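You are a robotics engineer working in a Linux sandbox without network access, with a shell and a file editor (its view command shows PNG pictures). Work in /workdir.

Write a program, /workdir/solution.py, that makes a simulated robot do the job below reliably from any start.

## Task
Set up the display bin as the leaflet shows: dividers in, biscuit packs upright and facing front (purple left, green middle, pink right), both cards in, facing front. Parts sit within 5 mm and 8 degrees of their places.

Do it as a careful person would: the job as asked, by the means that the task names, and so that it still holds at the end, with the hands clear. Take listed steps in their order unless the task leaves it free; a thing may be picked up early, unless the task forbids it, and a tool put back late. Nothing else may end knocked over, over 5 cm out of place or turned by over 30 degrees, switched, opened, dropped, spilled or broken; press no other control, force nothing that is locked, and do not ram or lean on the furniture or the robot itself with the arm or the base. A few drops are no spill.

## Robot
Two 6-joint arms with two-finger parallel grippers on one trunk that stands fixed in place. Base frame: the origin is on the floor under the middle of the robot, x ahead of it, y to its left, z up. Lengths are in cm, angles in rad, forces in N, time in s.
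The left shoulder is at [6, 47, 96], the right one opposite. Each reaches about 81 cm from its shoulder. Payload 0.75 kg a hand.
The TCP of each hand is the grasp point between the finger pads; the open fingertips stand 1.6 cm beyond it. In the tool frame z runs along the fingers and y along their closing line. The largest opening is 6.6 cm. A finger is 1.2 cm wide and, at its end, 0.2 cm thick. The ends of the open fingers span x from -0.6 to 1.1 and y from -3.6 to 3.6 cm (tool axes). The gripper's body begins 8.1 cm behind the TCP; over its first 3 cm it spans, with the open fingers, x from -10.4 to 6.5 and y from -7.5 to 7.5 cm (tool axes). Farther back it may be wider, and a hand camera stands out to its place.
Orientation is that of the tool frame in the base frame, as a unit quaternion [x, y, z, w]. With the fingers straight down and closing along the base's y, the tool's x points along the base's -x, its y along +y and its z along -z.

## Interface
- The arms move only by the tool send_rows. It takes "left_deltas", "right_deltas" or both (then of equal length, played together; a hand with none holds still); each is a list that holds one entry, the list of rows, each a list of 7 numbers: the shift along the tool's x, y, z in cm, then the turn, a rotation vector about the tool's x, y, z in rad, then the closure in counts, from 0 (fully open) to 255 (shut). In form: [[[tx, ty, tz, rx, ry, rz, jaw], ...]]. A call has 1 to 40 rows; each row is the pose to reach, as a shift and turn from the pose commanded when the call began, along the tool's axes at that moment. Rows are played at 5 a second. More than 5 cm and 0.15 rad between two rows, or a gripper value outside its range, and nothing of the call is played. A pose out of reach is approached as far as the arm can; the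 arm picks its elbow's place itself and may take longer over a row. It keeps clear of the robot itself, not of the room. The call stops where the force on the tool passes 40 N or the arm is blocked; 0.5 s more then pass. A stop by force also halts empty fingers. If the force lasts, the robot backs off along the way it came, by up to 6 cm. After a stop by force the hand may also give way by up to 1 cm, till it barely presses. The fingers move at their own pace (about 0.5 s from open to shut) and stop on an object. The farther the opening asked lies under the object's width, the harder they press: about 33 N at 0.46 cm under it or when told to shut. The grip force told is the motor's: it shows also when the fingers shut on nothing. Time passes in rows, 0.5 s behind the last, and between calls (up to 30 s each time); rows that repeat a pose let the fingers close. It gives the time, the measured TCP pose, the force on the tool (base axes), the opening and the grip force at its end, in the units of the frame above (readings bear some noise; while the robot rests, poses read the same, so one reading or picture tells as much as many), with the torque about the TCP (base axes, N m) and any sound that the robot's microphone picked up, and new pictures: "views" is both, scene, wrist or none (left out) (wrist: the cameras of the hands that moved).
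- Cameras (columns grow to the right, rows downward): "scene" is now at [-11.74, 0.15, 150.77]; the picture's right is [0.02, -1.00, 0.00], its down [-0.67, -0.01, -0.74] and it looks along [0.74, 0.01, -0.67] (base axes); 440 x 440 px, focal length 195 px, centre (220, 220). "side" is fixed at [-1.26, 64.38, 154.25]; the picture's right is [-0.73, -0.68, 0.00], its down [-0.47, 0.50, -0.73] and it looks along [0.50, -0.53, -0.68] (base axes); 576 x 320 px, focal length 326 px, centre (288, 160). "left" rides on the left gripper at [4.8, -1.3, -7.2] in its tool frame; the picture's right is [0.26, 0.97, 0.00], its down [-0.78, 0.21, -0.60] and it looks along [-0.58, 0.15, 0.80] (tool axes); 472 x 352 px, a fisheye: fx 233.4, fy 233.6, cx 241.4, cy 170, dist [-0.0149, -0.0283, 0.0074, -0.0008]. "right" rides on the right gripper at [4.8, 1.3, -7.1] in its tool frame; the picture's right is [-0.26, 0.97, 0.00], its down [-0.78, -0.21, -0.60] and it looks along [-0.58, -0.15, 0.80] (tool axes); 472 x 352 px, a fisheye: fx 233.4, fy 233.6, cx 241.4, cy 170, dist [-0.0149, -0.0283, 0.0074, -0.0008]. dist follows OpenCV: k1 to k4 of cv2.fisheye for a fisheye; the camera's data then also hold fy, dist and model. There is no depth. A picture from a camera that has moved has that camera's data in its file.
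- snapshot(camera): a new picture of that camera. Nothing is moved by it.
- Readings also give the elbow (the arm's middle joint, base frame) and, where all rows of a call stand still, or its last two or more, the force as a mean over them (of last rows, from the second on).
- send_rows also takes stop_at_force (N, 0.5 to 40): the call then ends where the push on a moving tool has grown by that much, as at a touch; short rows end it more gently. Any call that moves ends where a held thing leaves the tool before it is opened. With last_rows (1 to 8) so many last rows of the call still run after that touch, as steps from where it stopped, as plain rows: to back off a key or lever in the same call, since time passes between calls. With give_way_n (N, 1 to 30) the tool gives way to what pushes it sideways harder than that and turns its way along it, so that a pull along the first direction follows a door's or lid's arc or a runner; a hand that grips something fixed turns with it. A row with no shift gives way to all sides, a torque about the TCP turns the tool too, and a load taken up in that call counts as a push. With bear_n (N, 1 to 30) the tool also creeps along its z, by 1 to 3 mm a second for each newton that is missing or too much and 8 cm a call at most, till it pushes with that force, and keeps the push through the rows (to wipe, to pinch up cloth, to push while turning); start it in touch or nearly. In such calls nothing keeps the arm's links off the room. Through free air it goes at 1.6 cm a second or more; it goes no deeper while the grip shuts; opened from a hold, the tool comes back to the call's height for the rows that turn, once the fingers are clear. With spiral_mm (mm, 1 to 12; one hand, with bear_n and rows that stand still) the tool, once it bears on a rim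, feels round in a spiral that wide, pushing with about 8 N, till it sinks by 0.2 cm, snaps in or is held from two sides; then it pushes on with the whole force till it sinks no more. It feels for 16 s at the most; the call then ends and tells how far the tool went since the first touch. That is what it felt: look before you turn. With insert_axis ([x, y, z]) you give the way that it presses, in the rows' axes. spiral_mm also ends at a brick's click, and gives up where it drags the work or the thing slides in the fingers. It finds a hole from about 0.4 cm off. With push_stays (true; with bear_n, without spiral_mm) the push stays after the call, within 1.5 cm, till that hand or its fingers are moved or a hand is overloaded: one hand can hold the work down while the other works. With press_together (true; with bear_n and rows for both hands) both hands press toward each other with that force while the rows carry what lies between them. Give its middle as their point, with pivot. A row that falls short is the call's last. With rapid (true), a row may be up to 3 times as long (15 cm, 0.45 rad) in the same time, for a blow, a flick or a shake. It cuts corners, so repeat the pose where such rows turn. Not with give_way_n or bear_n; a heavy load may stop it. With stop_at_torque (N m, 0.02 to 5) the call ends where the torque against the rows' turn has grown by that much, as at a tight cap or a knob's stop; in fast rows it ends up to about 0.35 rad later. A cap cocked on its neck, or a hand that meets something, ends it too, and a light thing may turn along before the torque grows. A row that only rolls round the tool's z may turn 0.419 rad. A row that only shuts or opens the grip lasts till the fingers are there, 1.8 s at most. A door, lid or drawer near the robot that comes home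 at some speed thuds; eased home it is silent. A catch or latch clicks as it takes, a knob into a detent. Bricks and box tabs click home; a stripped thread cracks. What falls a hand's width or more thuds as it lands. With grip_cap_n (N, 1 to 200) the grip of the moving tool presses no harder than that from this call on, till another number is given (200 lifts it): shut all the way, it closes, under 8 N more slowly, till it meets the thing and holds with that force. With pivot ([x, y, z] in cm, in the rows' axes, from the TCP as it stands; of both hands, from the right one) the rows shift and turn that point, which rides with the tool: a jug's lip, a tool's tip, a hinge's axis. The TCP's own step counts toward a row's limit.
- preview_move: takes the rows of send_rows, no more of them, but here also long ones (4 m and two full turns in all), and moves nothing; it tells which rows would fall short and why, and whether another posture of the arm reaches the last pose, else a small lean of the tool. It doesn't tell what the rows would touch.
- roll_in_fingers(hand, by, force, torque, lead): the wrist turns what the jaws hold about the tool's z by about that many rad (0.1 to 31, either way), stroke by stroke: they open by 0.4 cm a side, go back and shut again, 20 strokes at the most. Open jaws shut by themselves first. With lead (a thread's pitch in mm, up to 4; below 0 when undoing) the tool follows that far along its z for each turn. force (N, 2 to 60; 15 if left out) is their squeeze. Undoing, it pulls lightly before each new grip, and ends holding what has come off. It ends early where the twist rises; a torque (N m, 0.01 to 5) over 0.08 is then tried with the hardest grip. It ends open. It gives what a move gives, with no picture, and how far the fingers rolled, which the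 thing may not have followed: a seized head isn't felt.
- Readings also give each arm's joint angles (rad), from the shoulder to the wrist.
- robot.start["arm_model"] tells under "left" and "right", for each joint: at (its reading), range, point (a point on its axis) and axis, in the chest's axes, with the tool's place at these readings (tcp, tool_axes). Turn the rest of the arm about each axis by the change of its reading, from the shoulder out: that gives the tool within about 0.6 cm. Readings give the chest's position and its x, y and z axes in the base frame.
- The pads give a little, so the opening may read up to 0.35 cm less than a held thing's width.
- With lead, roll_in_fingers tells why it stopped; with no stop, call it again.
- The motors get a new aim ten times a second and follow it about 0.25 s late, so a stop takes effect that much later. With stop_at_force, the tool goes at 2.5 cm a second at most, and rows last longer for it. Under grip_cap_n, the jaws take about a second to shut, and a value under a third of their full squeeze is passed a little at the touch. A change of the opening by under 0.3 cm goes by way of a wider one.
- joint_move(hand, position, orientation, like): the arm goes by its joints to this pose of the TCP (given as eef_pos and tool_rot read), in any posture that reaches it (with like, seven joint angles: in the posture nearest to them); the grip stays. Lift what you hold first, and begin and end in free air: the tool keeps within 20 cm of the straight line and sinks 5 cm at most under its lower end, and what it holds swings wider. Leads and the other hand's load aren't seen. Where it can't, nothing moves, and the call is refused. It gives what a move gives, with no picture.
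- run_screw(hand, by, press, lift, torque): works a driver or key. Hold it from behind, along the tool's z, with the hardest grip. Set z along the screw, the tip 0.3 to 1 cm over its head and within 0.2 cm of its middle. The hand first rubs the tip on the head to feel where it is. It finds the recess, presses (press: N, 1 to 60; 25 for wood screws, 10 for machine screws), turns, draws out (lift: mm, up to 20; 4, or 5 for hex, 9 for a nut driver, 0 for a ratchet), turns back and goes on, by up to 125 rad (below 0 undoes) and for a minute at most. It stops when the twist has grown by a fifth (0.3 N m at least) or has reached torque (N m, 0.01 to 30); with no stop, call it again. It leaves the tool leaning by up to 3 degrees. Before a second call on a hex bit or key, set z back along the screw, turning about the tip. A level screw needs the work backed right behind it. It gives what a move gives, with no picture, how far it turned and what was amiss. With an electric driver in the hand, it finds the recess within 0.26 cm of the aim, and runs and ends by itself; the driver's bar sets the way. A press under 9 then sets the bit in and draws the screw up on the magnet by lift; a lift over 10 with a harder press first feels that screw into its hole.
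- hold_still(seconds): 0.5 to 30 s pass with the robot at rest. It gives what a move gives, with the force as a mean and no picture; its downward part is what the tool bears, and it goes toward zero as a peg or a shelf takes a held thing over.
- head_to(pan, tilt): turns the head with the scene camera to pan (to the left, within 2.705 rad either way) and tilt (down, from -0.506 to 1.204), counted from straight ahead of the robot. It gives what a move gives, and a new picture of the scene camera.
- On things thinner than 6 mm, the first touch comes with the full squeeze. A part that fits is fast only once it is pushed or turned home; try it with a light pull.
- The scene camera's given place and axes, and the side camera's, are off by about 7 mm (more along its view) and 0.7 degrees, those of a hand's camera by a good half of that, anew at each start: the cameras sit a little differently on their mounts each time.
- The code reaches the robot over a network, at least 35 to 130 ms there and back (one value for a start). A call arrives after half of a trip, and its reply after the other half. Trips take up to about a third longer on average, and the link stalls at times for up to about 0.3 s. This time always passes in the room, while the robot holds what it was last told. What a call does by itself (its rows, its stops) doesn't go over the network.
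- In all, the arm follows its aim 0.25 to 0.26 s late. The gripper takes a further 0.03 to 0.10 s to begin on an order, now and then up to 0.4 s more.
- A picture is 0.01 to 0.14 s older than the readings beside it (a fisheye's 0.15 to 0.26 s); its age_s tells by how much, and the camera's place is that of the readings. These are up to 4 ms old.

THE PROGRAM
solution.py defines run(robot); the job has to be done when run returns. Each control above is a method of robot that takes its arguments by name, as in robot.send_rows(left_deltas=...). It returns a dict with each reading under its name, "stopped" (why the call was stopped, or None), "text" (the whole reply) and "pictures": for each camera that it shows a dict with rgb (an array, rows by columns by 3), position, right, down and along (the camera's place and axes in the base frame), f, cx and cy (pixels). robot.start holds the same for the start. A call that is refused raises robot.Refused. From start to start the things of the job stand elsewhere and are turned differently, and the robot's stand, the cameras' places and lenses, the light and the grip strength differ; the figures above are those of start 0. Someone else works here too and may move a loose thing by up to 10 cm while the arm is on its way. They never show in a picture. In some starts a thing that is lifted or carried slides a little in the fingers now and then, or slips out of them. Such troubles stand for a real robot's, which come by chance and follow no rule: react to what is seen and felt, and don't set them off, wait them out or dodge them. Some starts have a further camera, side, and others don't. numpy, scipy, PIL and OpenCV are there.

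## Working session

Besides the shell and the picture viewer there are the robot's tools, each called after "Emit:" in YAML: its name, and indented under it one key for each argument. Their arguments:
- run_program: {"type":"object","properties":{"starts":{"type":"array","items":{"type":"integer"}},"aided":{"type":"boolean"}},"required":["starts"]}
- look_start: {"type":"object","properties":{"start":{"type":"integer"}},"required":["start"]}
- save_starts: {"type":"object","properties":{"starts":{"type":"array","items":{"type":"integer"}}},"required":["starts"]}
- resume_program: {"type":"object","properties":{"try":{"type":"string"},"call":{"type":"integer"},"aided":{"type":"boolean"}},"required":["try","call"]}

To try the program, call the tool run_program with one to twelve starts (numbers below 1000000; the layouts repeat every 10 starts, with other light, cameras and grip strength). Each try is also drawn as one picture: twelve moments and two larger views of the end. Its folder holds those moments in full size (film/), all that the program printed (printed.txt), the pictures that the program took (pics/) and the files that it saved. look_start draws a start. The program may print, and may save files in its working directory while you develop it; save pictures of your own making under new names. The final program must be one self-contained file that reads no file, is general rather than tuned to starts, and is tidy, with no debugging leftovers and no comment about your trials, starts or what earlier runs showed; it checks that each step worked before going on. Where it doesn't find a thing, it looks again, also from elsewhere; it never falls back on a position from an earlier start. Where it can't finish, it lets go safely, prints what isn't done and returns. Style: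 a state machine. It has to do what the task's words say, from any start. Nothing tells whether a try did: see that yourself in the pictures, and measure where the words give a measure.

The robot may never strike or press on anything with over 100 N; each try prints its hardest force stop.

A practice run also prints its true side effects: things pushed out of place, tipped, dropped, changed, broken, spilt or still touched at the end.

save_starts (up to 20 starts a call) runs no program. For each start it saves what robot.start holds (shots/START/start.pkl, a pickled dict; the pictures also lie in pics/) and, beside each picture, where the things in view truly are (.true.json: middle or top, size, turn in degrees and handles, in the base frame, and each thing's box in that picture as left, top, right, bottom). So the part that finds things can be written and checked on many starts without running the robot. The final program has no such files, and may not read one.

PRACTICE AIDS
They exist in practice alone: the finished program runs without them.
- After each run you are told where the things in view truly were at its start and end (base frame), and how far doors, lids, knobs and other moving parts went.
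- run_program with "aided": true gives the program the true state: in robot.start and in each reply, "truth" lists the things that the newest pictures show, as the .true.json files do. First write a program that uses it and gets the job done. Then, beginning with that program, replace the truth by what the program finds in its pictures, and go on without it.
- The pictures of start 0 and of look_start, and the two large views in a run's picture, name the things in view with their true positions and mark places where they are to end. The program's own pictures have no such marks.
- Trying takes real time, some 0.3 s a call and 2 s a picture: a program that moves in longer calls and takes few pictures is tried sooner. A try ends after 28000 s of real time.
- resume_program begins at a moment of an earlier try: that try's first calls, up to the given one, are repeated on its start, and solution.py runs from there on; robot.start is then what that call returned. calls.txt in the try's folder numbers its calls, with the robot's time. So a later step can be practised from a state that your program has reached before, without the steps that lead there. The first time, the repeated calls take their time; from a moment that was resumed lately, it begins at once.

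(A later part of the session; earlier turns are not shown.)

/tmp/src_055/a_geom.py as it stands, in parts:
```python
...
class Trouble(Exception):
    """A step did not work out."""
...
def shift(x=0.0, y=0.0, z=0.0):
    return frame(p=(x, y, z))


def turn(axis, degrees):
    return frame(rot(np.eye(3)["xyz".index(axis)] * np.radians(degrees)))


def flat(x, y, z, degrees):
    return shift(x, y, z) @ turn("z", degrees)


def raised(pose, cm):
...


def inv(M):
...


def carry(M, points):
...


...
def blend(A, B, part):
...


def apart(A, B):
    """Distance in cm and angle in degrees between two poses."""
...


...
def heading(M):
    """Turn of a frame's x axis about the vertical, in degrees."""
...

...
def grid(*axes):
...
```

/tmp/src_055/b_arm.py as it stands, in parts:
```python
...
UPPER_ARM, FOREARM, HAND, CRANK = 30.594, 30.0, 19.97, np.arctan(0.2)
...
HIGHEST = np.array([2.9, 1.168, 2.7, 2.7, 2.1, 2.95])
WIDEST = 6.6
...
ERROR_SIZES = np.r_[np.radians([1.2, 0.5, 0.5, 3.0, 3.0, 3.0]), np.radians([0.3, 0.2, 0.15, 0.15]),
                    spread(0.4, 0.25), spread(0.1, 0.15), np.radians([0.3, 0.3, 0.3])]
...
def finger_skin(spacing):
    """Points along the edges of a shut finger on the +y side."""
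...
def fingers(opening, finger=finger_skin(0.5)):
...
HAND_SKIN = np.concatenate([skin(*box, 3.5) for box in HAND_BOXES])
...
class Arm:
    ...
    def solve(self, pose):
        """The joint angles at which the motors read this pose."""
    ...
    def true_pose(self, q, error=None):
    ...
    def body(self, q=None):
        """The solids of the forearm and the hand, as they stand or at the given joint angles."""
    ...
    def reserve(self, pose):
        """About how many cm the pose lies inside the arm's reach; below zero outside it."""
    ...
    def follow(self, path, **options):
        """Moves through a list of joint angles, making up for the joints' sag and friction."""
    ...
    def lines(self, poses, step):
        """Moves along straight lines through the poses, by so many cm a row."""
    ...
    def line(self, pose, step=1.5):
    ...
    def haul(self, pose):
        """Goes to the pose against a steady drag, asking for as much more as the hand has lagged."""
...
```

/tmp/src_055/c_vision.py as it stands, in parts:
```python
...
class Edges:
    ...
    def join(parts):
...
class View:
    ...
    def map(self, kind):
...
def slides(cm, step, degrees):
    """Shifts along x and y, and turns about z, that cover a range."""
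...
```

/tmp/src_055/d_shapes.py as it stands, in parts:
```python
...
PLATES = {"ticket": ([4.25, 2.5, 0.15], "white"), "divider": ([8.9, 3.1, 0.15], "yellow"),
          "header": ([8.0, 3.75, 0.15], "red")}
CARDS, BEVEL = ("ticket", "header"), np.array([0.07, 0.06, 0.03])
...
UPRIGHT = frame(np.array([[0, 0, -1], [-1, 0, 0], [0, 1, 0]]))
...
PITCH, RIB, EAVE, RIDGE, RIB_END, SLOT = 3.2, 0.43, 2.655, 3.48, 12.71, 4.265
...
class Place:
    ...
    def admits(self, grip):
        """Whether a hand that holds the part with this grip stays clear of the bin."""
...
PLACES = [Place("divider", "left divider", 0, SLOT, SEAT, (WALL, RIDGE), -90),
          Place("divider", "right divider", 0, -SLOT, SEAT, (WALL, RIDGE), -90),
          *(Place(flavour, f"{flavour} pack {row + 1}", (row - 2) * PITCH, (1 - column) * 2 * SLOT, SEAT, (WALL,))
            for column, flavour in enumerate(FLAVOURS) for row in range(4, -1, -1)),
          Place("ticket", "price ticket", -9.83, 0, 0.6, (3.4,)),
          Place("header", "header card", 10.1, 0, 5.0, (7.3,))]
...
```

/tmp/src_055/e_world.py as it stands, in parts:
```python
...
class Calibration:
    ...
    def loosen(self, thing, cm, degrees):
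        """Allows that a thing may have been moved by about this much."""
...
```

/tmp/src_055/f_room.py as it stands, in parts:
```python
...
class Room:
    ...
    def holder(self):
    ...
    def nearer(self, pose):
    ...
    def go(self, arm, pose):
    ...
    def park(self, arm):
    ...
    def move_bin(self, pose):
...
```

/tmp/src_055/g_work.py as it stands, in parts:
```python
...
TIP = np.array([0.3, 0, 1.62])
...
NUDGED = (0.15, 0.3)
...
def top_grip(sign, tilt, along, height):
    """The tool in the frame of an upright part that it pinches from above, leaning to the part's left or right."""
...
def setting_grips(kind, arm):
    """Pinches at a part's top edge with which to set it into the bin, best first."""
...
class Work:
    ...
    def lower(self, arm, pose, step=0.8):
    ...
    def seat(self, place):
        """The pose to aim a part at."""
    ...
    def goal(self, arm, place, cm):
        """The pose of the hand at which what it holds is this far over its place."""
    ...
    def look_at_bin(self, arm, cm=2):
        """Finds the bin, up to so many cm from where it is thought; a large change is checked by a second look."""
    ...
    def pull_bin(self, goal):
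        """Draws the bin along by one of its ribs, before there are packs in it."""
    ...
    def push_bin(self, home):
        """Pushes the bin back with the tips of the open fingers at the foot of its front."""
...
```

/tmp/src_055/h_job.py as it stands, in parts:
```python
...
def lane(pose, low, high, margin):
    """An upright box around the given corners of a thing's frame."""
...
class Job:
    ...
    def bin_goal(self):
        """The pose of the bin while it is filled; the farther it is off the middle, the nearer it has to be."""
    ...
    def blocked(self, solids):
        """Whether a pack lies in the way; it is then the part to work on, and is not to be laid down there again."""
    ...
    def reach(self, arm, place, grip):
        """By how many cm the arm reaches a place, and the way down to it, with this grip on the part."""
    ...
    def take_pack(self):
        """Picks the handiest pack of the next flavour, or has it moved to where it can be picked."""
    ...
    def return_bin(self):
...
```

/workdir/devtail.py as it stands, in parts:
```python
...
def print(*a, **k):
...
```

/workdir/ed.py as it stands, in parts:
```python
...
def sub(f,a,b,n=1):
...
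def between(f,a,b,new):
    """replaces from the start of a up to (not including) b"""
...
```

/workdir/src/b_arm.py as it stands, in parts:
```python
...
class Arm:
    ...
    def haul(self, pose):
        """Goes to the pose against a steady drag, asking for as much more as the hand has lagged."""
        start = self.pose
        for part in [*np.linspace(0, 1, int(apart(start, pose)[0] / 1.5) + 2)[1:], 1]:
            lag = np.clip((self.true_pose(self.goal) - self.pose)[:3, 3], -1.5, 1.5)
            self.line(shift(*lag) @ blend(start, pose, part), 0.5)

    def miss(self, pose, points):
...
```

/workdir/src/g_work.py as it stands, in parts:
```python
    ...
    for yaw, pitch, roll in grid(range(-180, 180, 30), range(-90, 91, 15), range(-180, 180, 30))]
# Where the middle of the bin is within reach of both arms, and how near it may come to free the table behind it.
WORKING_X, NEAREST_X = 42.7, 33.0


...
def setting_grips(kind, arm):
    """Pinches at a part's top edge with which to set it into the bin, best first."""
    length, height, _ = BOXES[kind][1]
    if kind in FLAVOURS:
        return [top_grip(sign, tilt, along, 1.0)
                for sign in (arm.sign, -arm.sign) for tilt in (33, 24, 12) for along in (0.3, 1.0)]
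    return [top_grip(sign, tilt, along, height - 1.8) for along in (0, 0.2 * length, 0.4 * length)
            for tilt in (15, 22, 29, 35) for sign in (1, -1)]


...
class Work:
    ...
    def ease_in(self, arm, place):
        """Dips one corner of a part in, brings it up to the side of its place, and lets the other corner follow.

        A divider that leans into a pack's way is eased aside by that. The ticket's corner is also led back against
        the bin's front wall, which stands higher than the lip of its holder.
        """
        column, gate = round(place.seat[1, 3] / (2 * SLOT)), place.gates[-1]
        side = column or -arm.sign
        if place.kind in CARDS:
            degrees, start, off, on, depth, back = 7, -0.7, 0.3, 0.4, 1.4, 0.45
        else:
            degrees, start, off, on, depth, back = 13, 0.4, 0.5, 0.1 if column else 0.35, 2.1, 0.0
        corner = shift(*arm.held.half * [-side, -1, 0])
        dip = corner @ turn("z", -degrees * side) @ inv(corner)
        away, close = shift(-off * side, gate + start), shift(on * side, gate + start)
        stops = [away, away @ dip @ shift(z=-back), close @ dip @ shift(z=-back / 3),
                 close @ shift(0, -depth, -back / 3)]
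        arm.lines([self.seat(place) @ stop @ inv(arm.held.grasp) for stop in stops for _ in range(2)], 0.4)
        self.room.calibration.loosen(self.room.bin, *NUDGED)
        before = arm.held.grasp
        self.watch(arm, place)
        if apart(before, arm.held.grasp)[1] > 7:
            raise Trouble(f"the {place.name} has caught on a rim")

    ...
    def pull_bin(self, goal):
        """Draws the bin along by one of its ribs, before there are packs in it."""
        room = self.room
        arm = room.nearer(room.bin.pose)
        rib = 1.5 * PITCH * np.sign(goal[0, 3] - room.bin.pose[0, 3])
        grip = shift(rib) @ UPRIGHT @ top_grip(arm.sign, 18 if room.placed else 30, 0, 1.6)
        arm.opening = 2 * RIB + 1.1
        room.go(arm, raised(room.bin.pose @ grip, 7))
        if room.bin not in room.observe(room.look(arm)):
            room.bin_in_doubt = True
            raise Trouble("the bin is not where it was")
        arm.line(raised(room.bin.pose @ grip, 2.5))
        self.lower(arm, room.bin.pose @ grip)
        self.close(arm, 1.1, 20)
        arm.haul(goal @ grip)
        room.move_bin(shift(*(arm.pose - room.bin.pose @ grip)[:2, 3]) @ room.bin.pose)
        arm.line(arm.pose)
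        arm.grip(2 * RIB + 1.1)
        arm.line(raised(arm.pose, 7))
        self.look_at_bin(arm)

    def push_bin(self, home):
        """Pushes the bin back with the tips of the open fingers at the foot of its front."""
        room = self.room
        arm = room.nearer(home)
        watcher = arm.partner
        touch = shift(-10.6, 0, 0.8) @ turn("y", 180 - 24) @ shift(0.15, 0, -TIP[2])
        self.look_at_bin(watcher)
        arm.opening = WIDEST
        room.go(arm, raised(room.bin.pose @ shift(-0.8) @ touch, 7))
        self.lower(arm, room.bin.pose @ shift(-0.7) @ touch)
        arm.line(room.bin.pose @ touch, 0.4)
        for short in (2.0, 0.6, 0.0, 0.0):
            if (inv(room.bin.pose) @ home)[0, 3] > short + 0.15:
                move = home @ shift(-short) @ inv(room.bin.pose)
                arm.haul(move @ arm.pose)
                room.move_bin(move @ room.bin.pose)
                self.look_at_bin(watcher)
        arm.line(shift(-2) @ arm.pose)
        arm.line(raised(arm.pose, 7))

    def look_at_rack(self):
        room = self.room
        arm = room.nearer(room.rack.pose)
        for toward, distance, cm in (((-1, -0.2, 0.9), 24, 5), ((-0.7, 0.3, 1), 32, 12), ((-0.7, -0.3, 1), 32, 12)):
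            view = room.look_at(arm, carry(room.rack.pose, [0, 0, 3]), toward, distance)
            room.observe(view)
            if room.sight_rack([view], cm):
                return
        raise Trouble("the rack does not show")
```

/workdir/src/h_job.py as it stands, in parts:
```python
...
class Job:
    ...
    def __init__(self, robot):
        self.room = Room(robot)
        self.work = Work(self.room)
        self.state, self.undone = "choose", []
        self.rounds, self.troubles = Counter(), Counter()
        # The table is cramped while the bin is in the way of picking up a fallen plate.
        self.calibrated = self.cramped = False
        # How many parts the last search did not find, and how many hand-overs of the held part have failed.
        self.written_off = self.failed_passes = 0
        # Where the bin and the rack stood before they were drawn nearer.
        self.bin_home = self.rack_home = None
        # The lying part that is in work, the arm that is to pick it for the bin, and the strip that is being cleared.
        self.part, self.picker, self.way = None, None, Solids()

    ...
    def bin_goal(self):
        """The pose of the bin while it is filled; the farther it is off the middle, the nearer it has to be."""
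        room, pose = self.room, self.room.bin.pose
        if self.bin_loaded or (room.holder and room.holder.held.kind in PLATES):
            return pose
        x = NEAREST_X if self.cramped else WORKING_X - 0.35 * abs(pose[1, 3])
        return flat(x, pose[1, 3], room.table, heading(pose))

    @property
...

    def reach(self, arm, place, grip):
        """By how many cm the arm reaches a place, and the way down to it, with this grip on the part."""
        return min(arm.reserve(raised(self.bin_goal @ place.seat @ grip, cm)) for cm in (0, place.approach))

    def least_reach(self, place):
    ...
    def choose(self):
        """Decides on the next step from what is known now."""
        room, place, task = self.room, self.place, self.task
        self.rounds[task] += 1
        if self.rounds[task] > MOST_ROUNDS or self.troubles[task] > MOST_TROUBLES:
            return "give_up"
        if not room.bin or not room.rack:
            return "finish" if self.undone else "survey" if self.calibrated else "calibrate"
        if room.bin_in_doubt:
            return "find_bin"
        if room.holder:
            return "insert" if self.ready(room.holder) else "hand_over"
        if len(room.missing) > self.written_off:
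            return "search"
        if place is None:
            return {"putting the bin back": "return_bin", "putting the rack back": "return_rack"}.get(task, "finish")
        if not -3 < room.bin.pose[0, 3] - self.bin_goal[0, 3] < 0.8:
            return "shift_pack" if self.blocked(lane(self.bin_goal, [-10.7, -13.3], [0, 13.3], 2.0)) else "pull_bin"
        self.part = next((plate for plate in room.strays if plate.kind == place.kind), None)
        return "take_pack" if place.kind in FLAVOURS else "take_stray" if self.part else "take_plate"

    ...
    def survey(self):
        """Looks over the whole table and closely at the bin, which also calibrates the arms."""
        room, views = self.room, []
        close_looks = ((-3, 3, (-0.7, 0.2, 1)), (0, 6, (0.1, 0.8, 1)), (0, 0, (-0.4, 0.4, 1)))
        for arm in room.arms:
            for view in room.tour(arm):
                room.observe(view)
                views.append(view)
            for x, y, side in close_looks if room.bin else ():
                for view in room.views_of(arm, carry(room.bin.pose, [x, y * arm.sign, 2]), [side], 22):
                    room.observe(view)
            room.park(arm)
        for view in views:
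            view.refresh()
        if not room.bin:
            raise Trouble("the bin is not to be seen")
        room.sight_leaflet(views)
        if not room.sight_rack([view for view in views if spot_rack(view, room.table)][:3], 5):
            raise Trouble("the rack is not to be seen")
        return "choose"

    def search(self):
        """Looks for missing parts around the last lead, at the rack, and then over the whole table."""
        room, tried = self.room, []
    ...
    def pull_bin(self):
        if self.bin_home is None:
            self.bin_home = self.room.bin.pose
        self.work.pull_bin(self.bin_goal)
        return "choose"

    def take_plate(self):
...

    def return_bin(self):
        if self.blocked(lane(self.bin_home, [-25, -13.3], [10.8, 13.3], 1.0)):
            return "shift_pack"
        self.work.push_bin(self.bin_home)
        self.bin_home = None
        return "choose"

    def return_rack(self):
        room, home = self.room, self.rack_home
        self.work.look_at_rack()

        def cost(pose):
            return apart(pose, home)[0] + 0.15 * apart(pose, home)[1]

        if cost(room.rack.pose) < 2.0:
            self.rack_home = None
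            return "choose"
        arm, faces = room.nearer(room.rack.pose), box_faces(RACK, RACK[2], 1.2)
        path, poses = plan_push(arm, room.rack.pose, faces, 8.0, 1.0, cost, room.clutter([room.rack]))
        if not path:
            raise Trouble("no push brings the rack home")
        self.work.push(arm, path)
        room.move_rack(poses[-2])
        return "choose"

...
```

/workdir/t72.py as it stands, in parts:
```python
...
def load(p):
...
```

```bash
cd /workdir && cat > t73.py <<'EOF'
from t72 import *
job=load(sorted(glob.glob('/workdir/runs/052_start78/snaps/*take_pack.pkl'))[0]); home=job.bin_home; L,R=job.room.arms
def res(arm,pose):
    q=arm.solve(pose)-arm.error[:6]*ERROR_SIZES[:6]; w=np.linalg.norm(pose[:3,3]-HAND*pose[:3,2]-arm.shoulder)
    return 59.8-w,30*(HIGHEST-q).min()
pose=shift(-4.3*np.cos(.5),-4.3*np.sin(.5))@home
for place,gs in ((PLACES[7],[(t,a,h) for h in (1.0,1.3) for t in (33,38,43) for a in (.3,1,1.6)]),(PLACES[18],[(t,a,1.95) for t in (35,42,48) for a in (3.2,4.8,6)])):
    for t,a,h in gs:
        gr=top_grip(-1,t,a,h); T=pose@place.seat@gr
        tips=carry(place.seat@gr,fingers(2.1,finger_skin(.1))); low=tips[tips[:,2]<6.6]; body=carry(place.seat@gr,HAND_SKIN)
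        print(place.name,t,a,h,place.admits(gr),'side gap %.2f body z %.1f'%(4.11+low[:,1].min() if len(low) else 9,body[:,2].min()),'seat %.1f %.1f'%res(R,T),'approach %.1f %.1f'%res(R,raised(T,place.approach)))
EOF
python t73.py; cat > t74.py <<'EOF'
import pickle,sys,numpy as np
for run in sys.argv[1:]:
    L=pickle.load(open(f'runs/{run}/log.pkl','rb')); last=None; out=[]
    for n,name,kw,r in L['calls']:
        t=r.get('truth')
        if not t: continue
        th=t['things'] if isinstance(t,dict) else t
        dv=[x for x in th if x['name']=='bin divider' and abs(x['centre'][1])<14 and x['centre'][2]<77.6]
        if len(dv)<2: continue
        c=(*np.mean([x['centre'][:2] for x in dv],0).round(2),dv[0]['yaw'])
        if last is None or abs(c[0]-last[0])+abs(c[1]-last[1])>.12: out.append('%d: %.2f %.2f %d'%(n,*c)); last=c
    print(run,'; '.join(out[:12]))
EOF
python t74.py 057_start1007 057_start1000; printf 'def experiment(job):\n    pass\n' > exp_q.py; python build.py resume=057_start1007:1027 exp=exp_q.py quiet
```

```text
green pack 5 33 0.3 1.0 True side gap 0.87 body z 7.5 seat 0.8 1.3 approach 0.1 3.9
green pack 5 33 1 1.0 True side gap 0.17 body z 7.5 seat 1.2 2.1 approach 0.5 4.9
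green pack 5 33 1.6 1.0 True side gap -0.43 body z 7.5 seat 1.5 2.7 approach 0.8 5.7
green pack 5 38 0.3 1.0 True side gap 0.37 body z 6.6 seat 1.7 2.4 approach 1.1 5.7
green pack 5 38 1 1.0 True side gap -0.33 body z 6.6 seat 2.0 3.0 approach 1.5 6.5
green pack 5 38 1.6 1.0 False side gap -0.93 body z 6.6 seat 2.4 3.5 approach 1.8 7.0
green pack 5 43 0.3 1.0 False side gap -0.37 body z 5.8 seat 2.4 3.0 approach 2.0 6.8
green pack 5 43 1 1.0 False side gap -1.07 body z 5.8 seat 2.8 3.5 approach 2.4 7.4
green pack 5 43 1.6 1.0 False side gap -1.67 body z 5.8 seat 3.1 3.9 approach 2.7 7.9
green pack 5 33 0.3 1.3 True side gap 1.16 body z 7.8 seat 0.8 1.5 approach 0.0 3.9
green pack 5 33 1 1.3 True side gap 0.46 body z 7.8 seat 1.2 2.2 approach 0.4 4.9
green pack 5 33 1.6 1.3 True side gap -0.14 body z 7.8 seat 1.5 2.9 approach 0.7 5.7
green pack 5 38 0.3 1.3 True side gap 0.76 body z 6.9 seat 1.7 2.6 approach 1.0 5.8
green pack 5 38 1 1.3 True side gap 0.06 body z 6.9 seat 2.0 3.2 approach 1.4 6.5
green pack 5 38 1.6 1.3 True side gap -0.54 body z 6.9 seat 2.4 3.7 approach 1.7 7.1
green pack 5 43 0.3 1.3 False side gap 0.18 body z 6.1 seat 2.4 3.1 approach 2.0 6.9
green pack 5 43 1 1.3 False side gap -0.52 body z 6.1 seat 2.8 3.7 approach 2.3 7.5
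green pack 5 43 1.6 1.3 False side gap -1.12 body z 6.1 seat 3.1 4.1 approach 2.6 8.0
header card 35 3.2 1.95 True side gap 9.00 body z 13.5 seat -0.9 -2.6 approach -1.5 -0.4
header card 35 4.8 1.95 True side gap 9.00 body z 13.5 seat -0.1 2.0 approach -0.7 0.8
header card 35 6 1.95 True side gap 9.00 body z 13.5 seat 0.4 3.5 approach -0.2 3.8
header card 42 3.2 1.95 True side gap 9.00 body z 12.4 seat 0.3 2.3 approach -0.3 2.8
header card 42 4.8 1.95 True side gap 9.00 body z 12.4 seat 1.0 3.9 approach 0.5 5.0
header card 42 6 1.95 True side gap 9.00 body z 12.4 seat 1.5 4.9 approach 1.0 6.1
header card 48 3.2 1.95 True side gap 9.00 body z 11.3 seat 1.1 3.4 approach 0.7 4.7
header card 48 4.8 1.95 True side gap 9.00 body z 11.3 seat 1.8 4.6 approach 1.4 6.1
header card 48 6 1.95 True side gap 9.00 body z 11.3 seat 2.3 5.5 approach 1.9 7.0
057_start1007 306: 42.90 -0.65 177; 568: 43.10 -0.65 177; 1036: 44.95 -0.60 177; 1037: 45.85 -0.60 177; 1038: 47.70 -0.70 177; 1039: 48.50 -0.70 177; 1044: 48.70 -0.70 177; 1045: 49.80 -0.80 177; 1050: 50.40 -0.80 177
057_start1000 264: 42.15 0.15 -177; 504: 42.30 0.10 -177; 745: 42.40 0.15 -177; 969: 44.55 0.25 -176; 970: 46.60 0.25 -177; 971: 47.35 0.35 -177; 972: 49.30 0.35 -178; 978: 50.05 0.35 -178; 983: 50.30 0.40 -178; 984: 50.85 0.45 -178
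/workdir/runs/057_start1007/snaps/1027_return_bin.pkl
2967 lines
```

Emit:
resume_program:
  try: "057_start1007"
  call: 1027

```text
start 1007: the program ran to its end; ended at 1885 s after 0 calls; force stops 0; side effects: none; picture: runs/060_start1007/film.png
truly, at the start (base frame, cm): bin divider middle [75.6, -31.4, 77.6], turned -121.0 degrees; bin divider middle [78.2, -33.0, 77.6], turned -121.0 degrees; price ticket middle [72.9, -29.8, 77.0], turned -121.0 degrees; header card middle [80.8, -34.6, 78.2], turned -121.0 degrees; blueberry biscuit pack middle [57.6, -46.6, 75.0], turned -60.0 degrees; blueberry biscuit pack middle [38.3, 21.2, 75.0], turned -90.0 degrees; blueberry biscuit pack middle [72.2, 33.8, 75.0], turned -78.0 degrees; blueberry biscuit pack middle [34.7, -31.8, 75.0], turned -119.0 degrees; blueberry biscuit pack middle [48.3, 21.2, 75.0], turned -106.0 degrees; matcha biscuit pack middle [56.9, -33.7, 75.0], turned 81.0 degrees; matcha biscuit pack middle [55.4, 33.2, 75.0], turned -56.0 degrees; matcha biscuit pack middle [39.4, -44.5, 75.0], turned -102.0 degrees; matcha biscuit pack middle [55.0, 45.0, 75.0], turned -91.0 degrees; matcha biscuit pack middle [68.2, 45.7, 75.0], turned -115.0 degrees; strawberry biscuit pack middle [34.9, 32.4, 75.0], turned -73.0 degrees; strawberry biscuit pack middle [32.0, -15.1, 75.0], turned -87.0 degrees
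truly, at the end (base frame, cm): bin divider middle [43.3, 3.7, 77.5], turned 177.0 degrees; bin divider middle [42.9, -4.9, 77.5], turned 177.0 degrees; price ticket middle [33.2, -0.2, 77.1], turned -93.0 degrees; header card middle [53.2, -1.0, 82.7], turned -93.0 degrees; blueberry biscuit pack middle [49.8, 7.8, 77.3], turned -93.0 degrees; blueberry biscuit pack middle [43.4, 7.8, 77.3], turned -93.0 degrees; blueberry biscuit pack middle [37.0, 8.1, 77.3], turned -93.0 degrees; blueberry biscuit pack middle [40.2, 8.1, 77.3], turned -93.0 degrees; blueberry biscuit pack middle [46.6, 7.9, 77.3], turned -93.0 degrees; matcha biscuit pack middle [39.8, -0.3, 77.3], turned -93.0 degrees; matcha biscuit pack middle [46.2, -0.6, 77.3], turned -93.0 degrees; matcha biscuit pack middle [43.0, -0.6, 77.3], turned -93.0 degrees; matcha biscuit pack middle [49.4, -1.0, 77.3], turned -93.0 degrees; matcha biscuit pack middle [36.6, -0.3, 77.3], turned -93.0 degrees; strawberry biscuit pack middle [39.4, -9.2, 77.3], turned -93.0 degrees; strawberry biscuit pack middle [42.6, -9.1, 77.3], turned -93.0 degrees
calls 1027 pictures 0 robot time 0 real 0 cpu 1
```

```bash
cd /workdir
cat ed.py | head -20; cat > e2.py <<'EOF'
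from ed import *
sub('g','''# Where the middle of the bin is within reach of both arms, and how near it may come to free the table behind it.
WORKING_X, NEAREST_X = 42.7, 33.0
''','''# How far the bin is drawn from its home to be filled, and how far from it it may be left. It is not moved back for
# less, since standing packs tip over when it slides.
DRAWN, ASTRAY = 4.35, 4.85
# How near the empty bin may come to free the table behind it.
NEAREST_X = 33.0
''')
sub('g','''        return [top_grip(sign, tilt, along, 1.0)
                for sign in (arm.sign, -arm.sign) for tilt in (33, 24, 12) for along in (0.3, 1.0)]
    return [top_grip(sign, tilt, along, height - 1.8) for along in (0, 0.2 * length, 0.4 * length)
            for tilt in (15, 22, 29, 35) for sign in (1, -1)]
''','''        pinches = [(33, 0.3, 1.0), (36, 0.4, 1.2), (33, 1.0, 1.0), *grid((24, 12), (0.3, 1.0), [1.0])]
        return [top_grip(sign, *pinch) for sign in (arm.sign, -arm.sign) for pinch in pinches]
    pinches = [*grid((0, 0.2, 0.4), (15, 22, 29, 35))] + [(0.4, 42), (0.6, 42), (0.6, 47)] * (kind == "header")
    return [top_grip(sign, tilt, along * length, height - 1.8) for along, tilt in pinches for sign in (1, -1)]
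''')
sub('g','''        side = column or -arm.sign
        if place.kind in CARDS:
            degrees, start, off, on, depth, back = 7, -0.7, 0.3, 0.4, 1.4, 0.45
        else:
            degrees, start, off, on, depth, back = 13, 0.4, 0.5, 0.1 if column else 0.35, 2.1, 0.0
''','''        if place.kind in CARDS:
            side, degrees, start, off, on, depth, back = -arm.sign, 7, -0.7, 0.3, 0.4, 1.4, 0.45
        else:
            side, degrees, start, off, depth, back = arm.sign, 13, 0.4, 0.5, 2.1, 0.0
            on = 0.1 if column == side else 0.35
''')
sub('g','''        arm = room.nearer(room.bin.pose)
        rib = 1.5 * PITCH * np.sign(goal[0, 3] - room.bin.pose[0, 3])
        grip = shift(rib) @ UPRIGHT @ top_grip(arm.sign, 18 if room.placed else 30, 0, 1.6)
''','''        arm, way = room.nearer(goal), (inv(room.bin.pose) @ goal)[:2, 3]
        # A pinch in line with the bin's middle does not turn it.
        rib, room_aside = -1.5 * PITCH if way[0] < 1.5 else 1.5 * PITCH, 0 if room.placed else 2.8
        aside = np.clip(rib * way[0] * way[1] / (way[0] ** 2 + 0.1), -room_aside, room_aside)
        grip = shift(rib, aside) @ UPRIGHT @ top_grip(arm.sign, 18 if room.placed else 30, 0, 1.6)
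''')
sub('g','''        arm.haul(goal @ grip)
        room.move_bin(shift(*(arm.pose - room.bin.pose @ grip)[:2, 3]) @ room.bin.pose)
''','''        start = arm.pose
        arm.haul(shift(*(goal - room.bin.pose)[:2, 3]) @ start)
        room.move_bin(shift(*(arm.pose - start)[:2, 3]) @ room.bin.pose)
''')
between('g','''    def push_bin(self, home):''','''    def look_at_rack''','''    def push_bin(self, cm):
        """Pushes the bin back by so many cm, with the tips of the open fingers at the foot of its front."""
        room = self.room
        arm = room.nearer(room.bin.pose)
        touch = room.bin.pose @ shift(-10.6, 0, 0.8) @ turn("y", 180 - 24) @ shift(0.15, 0, -TIP[2])
        back = room.bin.pose[:3, 0]
        arm.opening = WIDEST
        room.go(arm, raised(shift(*-0.8 * back) @ touch, 7))
        self.lower(arm, shift(*-0.7 * back) @ touch)
        arm.haul(shift(*cm * back) @ touch)
        room.move_bin(room.bin.pose @ shift(cm))
        arm.line(shift(*-2 * back) @ arm.pose)
        arm.line(raised(arm.pose, 7))

''')
sub('b','''        for part in [*np.linspace(0, 1, int(apart(start, pose)[0] / 1.5) + 2)[1:], 1]:
            lag = np.clip((self.true_pose(self.goal) - self.pose)[:3, 3], -1.5, 1.5)
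            self.line(shift(*lag) @ blend(start, pose, part), 0.5)
''','''        for part in [*np.linspace(0, 1, int(apart(start, pose)[0] / 1.5) + 2)[1:], *[1] * 8]:
            if np.linalg.norm((pose - self.pose)[:2, 3]) < 0.15:
                break
            lag = np.clip((self.true_pose(self.goal) - self.pose)[:3, 3], [-2.5, -2.5, -0.5], [2.5, 2.5, 0.5])
            self.line(shift(*lag) @ blend(start, pose, part), 0.5)
''')
sub('h','''        # Where the bin and the rack stood before they were drawn nearer.
        self.bin_home = self.rack_home = None
''','''        # Where the bin and the rack stood before they were drawn nearer, and where the bin is to be filled.
        self.bin_home = self.rack_home = self.site = None
        self.pulls = 0
''')
sub('h','''        """The pose of the bin while it is filled; the farther it is off the middle, the nearer it has to be."""
''','''        """The pose that the bin should have now."""
''')
sub('h','''        x = NEAREST_X if self.cramped else WORKING_X - 0.35 * abs(pose[1, 3])
        return flat(x, pose[1, 3], room.table, heading(pose))
''','''        x, y = (NEAREST_X, pose[1, 3]) if self.cramped else self.site[:2, 3]
        return flat(x, y, room.table, heading(pose))
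''')
sub('h','''    def reach(self, arm, place, grip):
        """By how many cm the arm reaches a place, and the way down to it, with this grip on the part."""
        return min(arm.reserve(raised(self.bin_goal @ place.seat @ grip, cm)) for cm in (0, place.approach))
''','''    def reach(self, arm, place, grip, site=None):
        """By how many cm the arm reaches a place, and the way down to it, with this grip on the part."""
        pose = (self.bin_goal if site is None else site) @ place.seat @ grip
        return min(arm.reserve(raised(pose, cm)) for cm in (0, place.approach))

    def best_site(self):
        """The pose near the bin's home, turned as it is now, in which the hardest place is easiest to reach."""
        room = self.room
        home = flat(*self.bin_home[:2, 3], room.table, heading(room.bin.pose))

        def ease(site):
            return min(2.0, *(max(self.reach(arm, place, grip, site) for grip in setting_grips(place.kind, arm))
                              for place in PLACES if place.seat[0, 3] > 1.5 * PITCH
                              for arm in [room.nearer(room.rack.pose if place.kind in PLATES else site @ place.seat)]))

        ways = [turn("z", degrees)[:3, 0] for degrees in sorted(range(-30, 31, 5), key=abs)]
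        return max([home] + [shift(*-DRAWN * way) @ home for way in ways], key=ease)
''')
sub('h','''        if not -3 < room.bin.pose[0, 3] - self.bin_goal[0, 3] < 0.8:
            return "shift_pack" if self.blocked(lane(self.bin_goal, [-10.7, -13.3], [0, 13.3], 2.0)) else "pull_bin"
''','''        if apart(room.bin.pose, self.bin_goal)[0] > (0.8 if room.placed or self.pulls > 2 else 0.3):
            return "shift_pack" if self.blocked(lane(self.bin_goal, [-10.7, -13.3], [10.8, 13.3], 1.2)) else "pull_bin"
''')
sub('h','''            raise Trouble("the rack is not to be seen")
        return "choose"
''','''            raise Trouble("the rack is not to be seen")
        self.bin_home = room.bin.pose
        self.site = self.best_site()
        return "choose"
''')
sub('h','''        if self.bin_home is None:
            self.bin_home = self.room.bin.pose
        self.work.pull_bin(self.bin_goal)
        return "choose"
''','''        self.pulls += 1
        self.work.pull_bin(self.bin_goal)
        print("  pulled", self.room.bin.pose[:2, 3], "%.1f" % heading(self.room.bin.pose), "site", self.site[:2, 3], "from home %.2f" % apart(self.room.bin.pose, self.bin_home)[0])
        return "choose"
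''')
between('h','''    def return_bin(self):''','''    def return_rack''','''    def return_bin(self):
        room, home = self.room, self.bin_home
        self.work.look_at_bin(room.nearer(room.rack.pose).partner)
        print("  bin from home %.2f" % apart(room.bin.pose, home)[0])
        if apart(room.bin.pose, home)[0] < ASTRAY:
            self.bin_home = None
        else:
            self.work.push_bin(apart(room.bin.pose, home)[0] - DRAWN)
        return "choose"

''')
EOF
python e2.py; grep -n "WORKING_X\|haul(" src/*.py plan.py plan2.py; cat plan.py; grep -n "def grid" -A4 src/a_geom.py; grep -n "def nearer" -A4 src/*.py
```

```text
import glob
def path(f): return glob.glob('/workdir/src/'+f+'*')[0] if '/' not in f else f
def sub(f,a,b,n=1):
    f=path(f); s=open(f).read(); assert a in s,(f,a); open(f,'w').write(s.replace(a,b,n))
def between(f,a,b,new):
    """replaces from the start of a up to (not including) b"""
    f=path(f); s=open(f).read(); i=s.index(a); j=s.index(b,i+1) if b else len(s); open(f,'w').write(s[:i]+new+s[j:])
src/b_arm.py:228:    def haul(self, pose):
src/g_work.py:632:        arm.haul(shift(*(goal - room.bin.pose)[:2, 3]) @ start)
src/g_work.py:648:        arm.haul(shift(*cm * back) @ touch)
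"""planning-level dry run: ideal vision and physics. plan.py layout[:seed] ..."""
from devtools import *
from fake import Fake
import time, collections
g={}; load_src(g); globals().update({k:v for k,v in g.items() if k[0]!='_'})
L=pickle.load(open('/workdir/layouts.pkl','rb'))
LEAF={0:(70.6,1),2:(71.8,2),5:(72.5,-1),9:(73.1,-5.3)}
def ideal():
    Arm.command=lambda s,q,w:s.read_pose(q)
    Room.look=lambda s,a:None
    Room.observe=lambda s,v:[s.bin,*s.packs]
    Room.sight_rack=lambda s,v,cm:True
    Room.sight_display=lambda s,v,cm:s.bin.pose
    class F: score=1;count=50;hits=50
    def refit(s,t,*a,**k): f=F(); f.pose=t.pose; return f
    Room.refit=refit
    def fit(shape,views,guess,*a,**k): f=F(); f.pose=guess; return f
    g['Fit']=fit
    Room.sight_plate=lambda s,i,v:True
    Work.fits=lambda s,a,w:True
    g['print']=lambda *a:None if str(a[0]).startswith(('  ','placed','push from')) else print('   ',*a)
def setup(n,seed=None):
    l=L[n]; job=Job(Fake(n)); room=job.room; job.calibrated=True; rng=np.random.default_rng(seed)
    for a in room.arms: a.error=np.zeros_like(a.error); a.error[3:6]=rng.uniform(-1.2,1.2,3)*(seed is not None)
    room.bin=Thing('bin',flat(*l['bin'][:2,3],74,heading(l['bin']))); room.rack=Thing('rack',flat(*l['rack'][0][:2],74,l['rack'][1]))
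    room.stock={i:Thing(k,room.rack.pose@groove(i)) for i,k in enumerate(STOCK)}
    room.leaflet=Thing('leaflet',flat(*LEAF.get(n,(71.5,l['bin'][1,3]+2)),74,0))
    room.packs=[Thing(k,flat(*p[:2,3],75.03,heading(p))) for k,p in l['packs']]
    if len(room.packs)<15: room.packs.append(Thing('pink',flat(50,-21,75.03,-85)))
    if seed is not None:
        for p in rng.choice(room.packs,3,False):
            for _ in range(100):
                a=rng.uniform(0,6.28); d=rng.uniform(4,10); P=shift(d*np.cos(a),d*np.sin(a))@p.pose@turn('z',rng.uniform(-180,180))
                if room.clutter([p]).clearance(carry(P,p.skin))>.3 and abs(P[1,3]-l['bin'][1,3])<53 and np.hypot(P[0,3]-6,abs(P[1,3])-47)<73 and P[0,3]>25: p.pose=P; break
    for a in room.arms: room.park(a)
    return job
if __name__=='__main__':
    ideal()
    for arg in sys.argv[1:]:
        n,*seed=map(int,arg.split(':')); job=setup(n,*seed); t=time.time(); C=collections.Counter(); T=collections.Counter()
        while job.state:
            s=job.state; t1=time.time(); job.step(); C[s]+=1; T[s]=max(T[s],time.time()-t1)
            if s=='put_down' and job.picker and job.part.pose[1,3]*job.picker.sign<0: print('    across',job.part.pose[:2,3],heading(job.part.pose))
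        print(arg,'undone',job.undone,{k:C[k] for k in('shift_pack','push_part','pull_rack','return_rack','recover')},'%.0fs'%(time.time()-t),'slowest',[(k,round(v,1)) for k,v in T.most_common(2)])
100:def grid(*axes):
101-    return np.array(list(itertools.product(*axes)), float)
102-
103-
104-def skin(low, high, spacing):
src/f_room.py:75:    def nearer(self, pose):
src/f_room.py-76-        return self.left if pose[1, 3] > 0 else self.right
src/f_room.py-77-
src/f_room.py-78-    def clutter(self, without=()):
src/f_room.py-79-        """The robot's platform and everything that stands on the table."""
```

```bash
cd /workdir && python - <<'EOF'
from ed import *
sub('/workdir/plan.py','''    for a in room.arms: room.park(a)
    return job''','''    for a in room.arms: room.park(a)
    job.bin_home=room.bin.pose; job.site=job.best_site(); print('site',(job.site-job.bin_home)[:2,3].round(1),[[round(max(job.reach(a,p,gr) for gr in setting_grips(p.kind,a)),1) for a in room.arms] for p in (PLACES[i] for i in (0,1,2,7,12,18))].__repr__().replace('np.float64',''))
    return job''')
sub('/workdir/plan.py',"('shift_pack','push_part',","('pull_bin','hand_over','shift_pack','push_part',")
EOF
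(python plan.py 0 2 4 6:1 8 > /tmp/pa.txt 2>&1 &); python plan.py 1 3:1 5 7 9:2 > /tmp/pb.txt 2>&1; sleep 5; cut -c1-230 /tmp/pa.txt /tmp/pb.txt | head -90
```

```text
site [-3.8 -2.2] [[(6.4), (3.7)], [(-1.8), (10.9)], [(2.8), (-5.9)], [(-5.1), (1.4)], [(-7.3), (5.6)], [(-2.2), (2.0)]]
    purple pack 5, insert: the left hand cannot reach along its way
    purple pack 5, insert: the left hand cannot reach along its way
    purple pack 5, insert: the left hand cannot reach along its way
    purple pack 5, insert: the left hand cannot reach along its way
    purple pack 5, insert: the left hand cannot reach along its way
    purple pack 5, insert: the left hand cannot reach along its way
    purple pack 5, insert: the left hand cannot reach along its way
    purple pack 5, insert: the left hand cannot reach along its way
    purple pack 5, insert: the left hand cannot reach along its way
    purple pack 3, insert: the right hand cannot reach along its way
    purple pack 3, insert: the right hand cannot reach along its way
    purple pack 3, insert: the right hand cannot reach along its way
    purple pack 3, insert: the right hand cannot reach along its way
    purple pack 3, insert: the right hand cannot reach along its way
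    purple pack 3, insert: the right hand cannot reach along its way
    purple pack 3, insert: the right hand cannot reach along its way
    purple pack 3, insert: the right hand cannot reach along its way
    purple pack 3, insert: the right hand cannot reach along its way
    purple pack 2, insert: the right hand cannot reach along its way
    purple pack 2, insert: the right hand cannot reach along its way
    purple pack 2, insert: the right hand cannot reach along its way
    purple pack 2, insert: the right hand cannot reach along its way
    purple pack 2, insert: the right hand cannot reach along its way
    purple pack 2, insert: the right hand cannot reach along its way
    purple pack 2, insert: the right hand cannot reach along its way
    purple pack 2, insert: the right hand cannot reach along its way
    purple pack 2, insert: the right hand cannot reach along its way
0 undone ['purple pack 5', 'purple pack 3', 'purple pack 2', 'purple pack 1', 'green pack 5', 'green pack 4', 'green pack 3', 'green pack 2', 'green pack 1', 'pink pack 5', 'pink pack 4', 'pink pack 3', 'pink pack 2', 'pink pack 1
site [-3.8 -2.2] [[(6.5), (3.6)], [(-1.6), (10.8)], [(2.7), (-5.9)], [(-5.1), (1.4)], [(-7.3), (5.6)], [(-2.2), (1.9)]]
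    purple pack 5, insert: the left hand cannot reach along its way
    purple pack 5, insert: the left hand cannot reach along its way
    purple pack 5, insert: the left hand cannot reach along its way
    purple pack 5, insert: the left hand cannot reach along its way
    purple pack 5, insert: the left hand cannot reach along its way
    purple pack 5, insert: the left hand cannot reach along its way
    purple pack 5, insert: the left hand cannot reach along its way
    purple pack 5, insert: the left hand cannot reach along its way
    purple pack 5, insert: the left hand cannot reach along its way
    purple pack 3, insert: the right hand cannot reach along its way
    purple pack 3, insert: the right hand cannot reach along its way
    purple pack 3, insert: the right hand cannot reach along its way
    purple pack 3, insert: the right hand cannot reach along its way
    purple pack 3, insert: the right hand cannot reach along its way
    purple pack 3, insert: the right hand cannot reach along its way
    purple pack 3, insert: the right hand cannot reach along its way
    purple pack 3, insert: the right hand cannot reach along its way
    purple pack 3, insert: the right hand cannot reach along its way
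    purple pack 2, insert: the right hand cannot reach along its way
    purple pack 2, insert: the right hand cannot reach along its way
    purple pack 2, insert: the right hand cannot reach along its way
    purple pack 2, insert: the right hand cannot reach along its way
    purple pack 2, insert: the right hand cannot reach along its way
    purple pack 2, insert: the right hand cannot reach along its way
    purple pack 2, insert: the right hand cannot reach along its way
    purple pack 2, insert: the right hand cannot reach along its way
    purple pack 2, insert: the right hand cannot reach along its way
2 undone ['purple pack 5', 'purple pack 3', 'purple pack 2', 'purple pack 1', 'green pack 5', 'green pack 4', 'green pack 3', 'green pack 2', 'green pack 1', 'pink pack 5', 'pink pack 4', 'pink pack 3', 'pink pack 2', 'pink pack 1
site [-3.8 -2.2] [[(6.8), (3.5)], [(-0.8), (10.7)], [(3.3), (-5.9)], [(-4.6), (1.1)], [(-6.8), (5.2)], [(-0.2), (1.6)]]
    purple pack 3, insert: the right hand cannot reach along its way
    purple pack 3, insert: the right hand cannot reach along its way
    purple pack 3, insert: the right hand cannot reach along its way
    purple pack 3, insert: the right hand cannot reach along its way
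    purple pack 3, insert: the right hand cannot reach along its way
    purple pack 3, insert: the right hand cannot reach along its way
    purple pack 3, insert: the right hand cannot reach along its way
    purple pack 3, insert: the right hand cannot reach along its way
    purple pack 3, insert: the right hand cannot reach along its way
    purple pack 2, insert: the right hand cannot reach along its way
    purple pack 2, insert: the right hand cannot reach along its way
    purple pack 2, insert: the right hand cannot reach along its way
    purple pack 2, insert: the right hand cannot reach along its way
    purple pack 2, insert: the right hand cannot reach along its way
    purple pack 2, insert: the right hand cannot reach along its way
    purple pack 2, insert: the right hand cannot reach along its way
    purple pack 2, insert: the right hand cannot reach along its way
    purple pack 2, insert: the right hand cannot reach along its way
    green pack 5, insert: the right hand cannot reach along its way
    green pack 5, insert: the right hand cannot reach along its way
    green pack 5, insert: the right hand cannot reach along its way
    green pack 5, insert: the right hand cannot reach along its way
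    green pack 5, insert: the right hand cannot reach along its way
    green pack 5, insert: the right hand cannot reach along its way
    green pack 5, insert: the right hand cannot reach along its way
    green pack 5, insert: the right hand cannot reach along its way
    green pack 5, insert: the right hand cannot reach along its way
4 undone ['purple pack 3', 'purple pack 2', 'green pack 5', 'green pack 4', 'green pack 3', 'green pack 2', 'green pack 1', 'pink pack 5', 'pink pack 4', 'pink pack 3', 'pink pack 2', 'pink pack 1', 'price ticket', 'header card'] 
site [-3.8 -2.2] [[(7.0), (3.1)], [(-0.4), (10.3)], [(3.4), (-5.9)], [(-4.0), (0.8)], [(-6.7), (4.9)], [(-0.2), (1.3)]]
    across [31. 14.] -119.99999999999999
    purple pack 2, insert: the right hand cannot reach along its way
```

```bash
cd /workdir && pkill -f plan.py; python - <<'EOF'
from ed import *
between('g','''    def ease_in(self, arm, place):''','''        self.room.calibration.loosen(self.room.bin, *NUDGED)
        before''','''    def dipping(self, arm, place, side, on):
        """The hand's poses while the corner away from a side dips in, is led on by so many cm, and the other follows."""
        degrees, start, off, depth, back = (7, -0.7, 0.3, 1.4, 0.45) if place.kind in CARDS else (13, 0.4, 0.5, 2.1, 0)
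        corner = shift(*arm.held.half * [-side, -1, 0])
        dip = corner @ turn("z", -degrees * side) @ inv(corner)
        away, close = (shift(cm * side, place.gates[-1] + start) for cm in (-off, on))
        stops = [away, away @ dip @ shift(z=-back), close @ dip @ shift(z=-back / 3),
                 close @ shift(0, -depth, -back / 3)]
        return [self.seat(place) @ stop @ inv(arm.held.grasp) for stop in stops for _ in range(2)]

    def ease_in(self, arm, place):
        """Dips one corner of a part in, brings it up to the side of its place, and lets the other corner follow.

        In an outer column that is the divider's side, if the arm's reach allows; a leaning divider is so eased aside.
        The ticket's corner is also led back against the bin's front wall, which is higher than the lip of its holder.
        """
        column = round(place.seat[1, 3] / (2 * SLOT))
        poses = self.dipping(arm, place, column, 0.1) if column else []
        if min(map(arm.reserve, poses), default=-1) < 0:
            poses = self.dipping(arm, place, -arm.sign, 0.4 if place.kind in CARDS else 0.35)
        arm.lines(poses, 0.4)
''')
EOF
(timeout 200 python plan.py 0 2 4 6:1 8 > /tmp/pa.txt 2>&1 &); timeout 200 python plan.py 1 3:1 5 7 9:2 > /tmp/pb.txt 2>&1; sleep 5; cat /tmp/pa.txt /tmp/pb.txt | cut -c1-200 | uniq -c | head -50
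```

```text
      1 site [-3.8 -2.2] [[(6.4), (3.7)], [(-1.8), (10.9)], [(2.8), (-5.9)], [(-5.1), (1.4)], [(-7.3), (5.6)], [(-2.2), (2.0)]]
      1     across [ 29. -12.] -119.99999999999999
      1 0 undone [] {'pull_bin': 1, 'hand_over': 15, 'shift_pack': 7, 'push_part': 2, 'pull_rack': 3, 'return_rack': 3, 'recover': 0} 29s slowest [('insert', 2.2), ('put_down', 1.2)]
      1 site [-3.8 -2.2] [[(6.5), (3.6)], [(-1.6), (10.8)], [(2.7), (-5.9)], [(-5.1), (1.4)], [(-7.3), (5.6)], [(-2.2), (1.9)]]
      1     across [ 27. -16.] -90.0
      1 2 undone [] {'pull_bin': 1, 'hand_over': 15, 'shift_pack': 7, 'push_part': 1, 'pull_rack': 5, 'return_rack': 4, 'recover': 0} 29s slowest [('insert', 2.1), ('put_down', 1.3)]
      1 site [-3.8 -2.2] [[(6.8), (3.5)], [(-0.8), (10.7)], [(3.3), (-5.9)], [(-4.6), (1.1)], [(-6.8), (5.2)], [(-0.2), (1.6)]]
      1     across [ 27. -16.] -90.0
      1 4 undone [] {'pull_bin': 1, 'hand_over': 15, 'shift_pack': 7, 'push_part': 2, 'pull_rack': 2, 'return_rack': 2, 'recover': 0} 28s slowest [('insert', 2.4), ('push_part', 1.4)]
      1 site [-3.8 -2.2] [[(7.0), (3.1)], [(-0.4), (10.3)], [(3.4), (-5.9)], [(-4.0), (0.8)], [(-6.7), (4.9)], [(-0.2), (1.3)]]
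      1     across [31. 14.] -119.99999999999999
      1     across [ 27. -16.] -90.0
      1 6:1 undone [] {'pull_bin': 1, 'hand_over': 15, 'shift_pack': 7, 'push_part': 2, 'pull_rack': 4, 'return_rack': 3, 'recover': 0} 28s slowest [('insert', 2.3), ('put_down', 1.2)]
      1 site [-3.8 -2.2] [[(6.5), (3.3)], [(-1.7), (10.5)], [(2.7), (-5.9)], [(-5.1), (0.9)], [(-7.3), (5.0)], [(-2.2), (1.4)]]
      1     across [ 31. -14.] -90.0
      1 8 undone [] {'pull_bin': 1, 'hand_over': 15, 'shift_pack': 4, 'push_part': 2, 'pull_rack': 1, 'return_rack': 2, 'recover': 0} 24s slowest [('insert', 2.2), ('push_part', 1.2)]
      1 site [-4.3 -0.4] [[(8.9), (1.2)], [(1.5), (8.5)], [(4.7), (-6.1)], [(0.2), (-1.4)], [(-5.9), (3.7)], [(1.1), (0.1)]]
      1     across [29. 14.] -90.0
      1 1 undone [] {'pull_bin': 1, 'hand_over': 16, 'shift_pack': 3, 'push_part': 2, 'pull_rack': 0, 'return_rack': 0, 'recover': 0} 25s slowest [('insert', 3.4), ('push_part', 1.1)]
      1 site [-3.8 -2.2] [[(7.0), (3.7)], [(-0.4), (11.0)], [(3.5), (-5.7)], [(-3.5), (1.9)], [(-6.6), (6.1)], [(-0.1), (2.5)]]
      1     across [ 27. -16.] -90.0
      1 3:1 undone ['left divider', 'right divider', 'price ticket', 'header card'] {'pull_bin': 1, 'hand_over': 15, 'shift_pack': 7, 'push_part': 3, 'pull_rack': 118, 'return_rack': 1, 'recover': 0} 78s slow
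      1 site [-4.4  0. ] [[(5.4), (5.8)], [(-4.8), (11.6)], [(3.3), (-5.1)], [(-5.1), (2.8)], [(-7.4), (6.7)], [(-0.2), (3.1)]]
      1     across [ 29. -14.] -90.0
      1 5 undone [] {'pull_bin': 1, 'hand_over': 15, 'shift_pack': 8, 'push_part': 1, 'pull_rack': 3, 'return_rack': 2, 'recover': 0} 31s slowest [('insert', 3.4), ('push_part', 1.1)]
      1 site [-3.8 -2.2] [[(7.3), (3.6)], [(-0.2), (10.9)], [(4.2), (-5.9)], [(-1.1), (1.4)], [(-6.1), (5.5)], [(0.6), (1.9)]]
      1 7 undone [] {'pull_bin': 1, 'hand_over': 15, 'shift_pack': 3, 'push_part': 1, 'pull_rack': 1, 'return_rack': 2, 'recover': 0} 24s slowest [('insert', 2.6), ('push_part', 1.2)]
      1 site [-4.3  0.4] [[(5.0), (5.6)], [(-4.8), (11.4)], [(2.2), (-5.1)], [(-5.2), (2.8)], [(-8.3), (6.7)], [(-3.7), (3.1)]]
      1     across [ 29. -14.] -90.0
      1     across [ 27. -16.] -90.0
      1 9:2 undone [] {'pull_bin': 1, 'hand_over': 15, 'shift_pack': 6, 'push_part': 1, 'pull_rack': 4, 'return_rack': 3, 'recover': 0} 29s slowest [('insert', 3.4), ('put_down', 1.1)]
```

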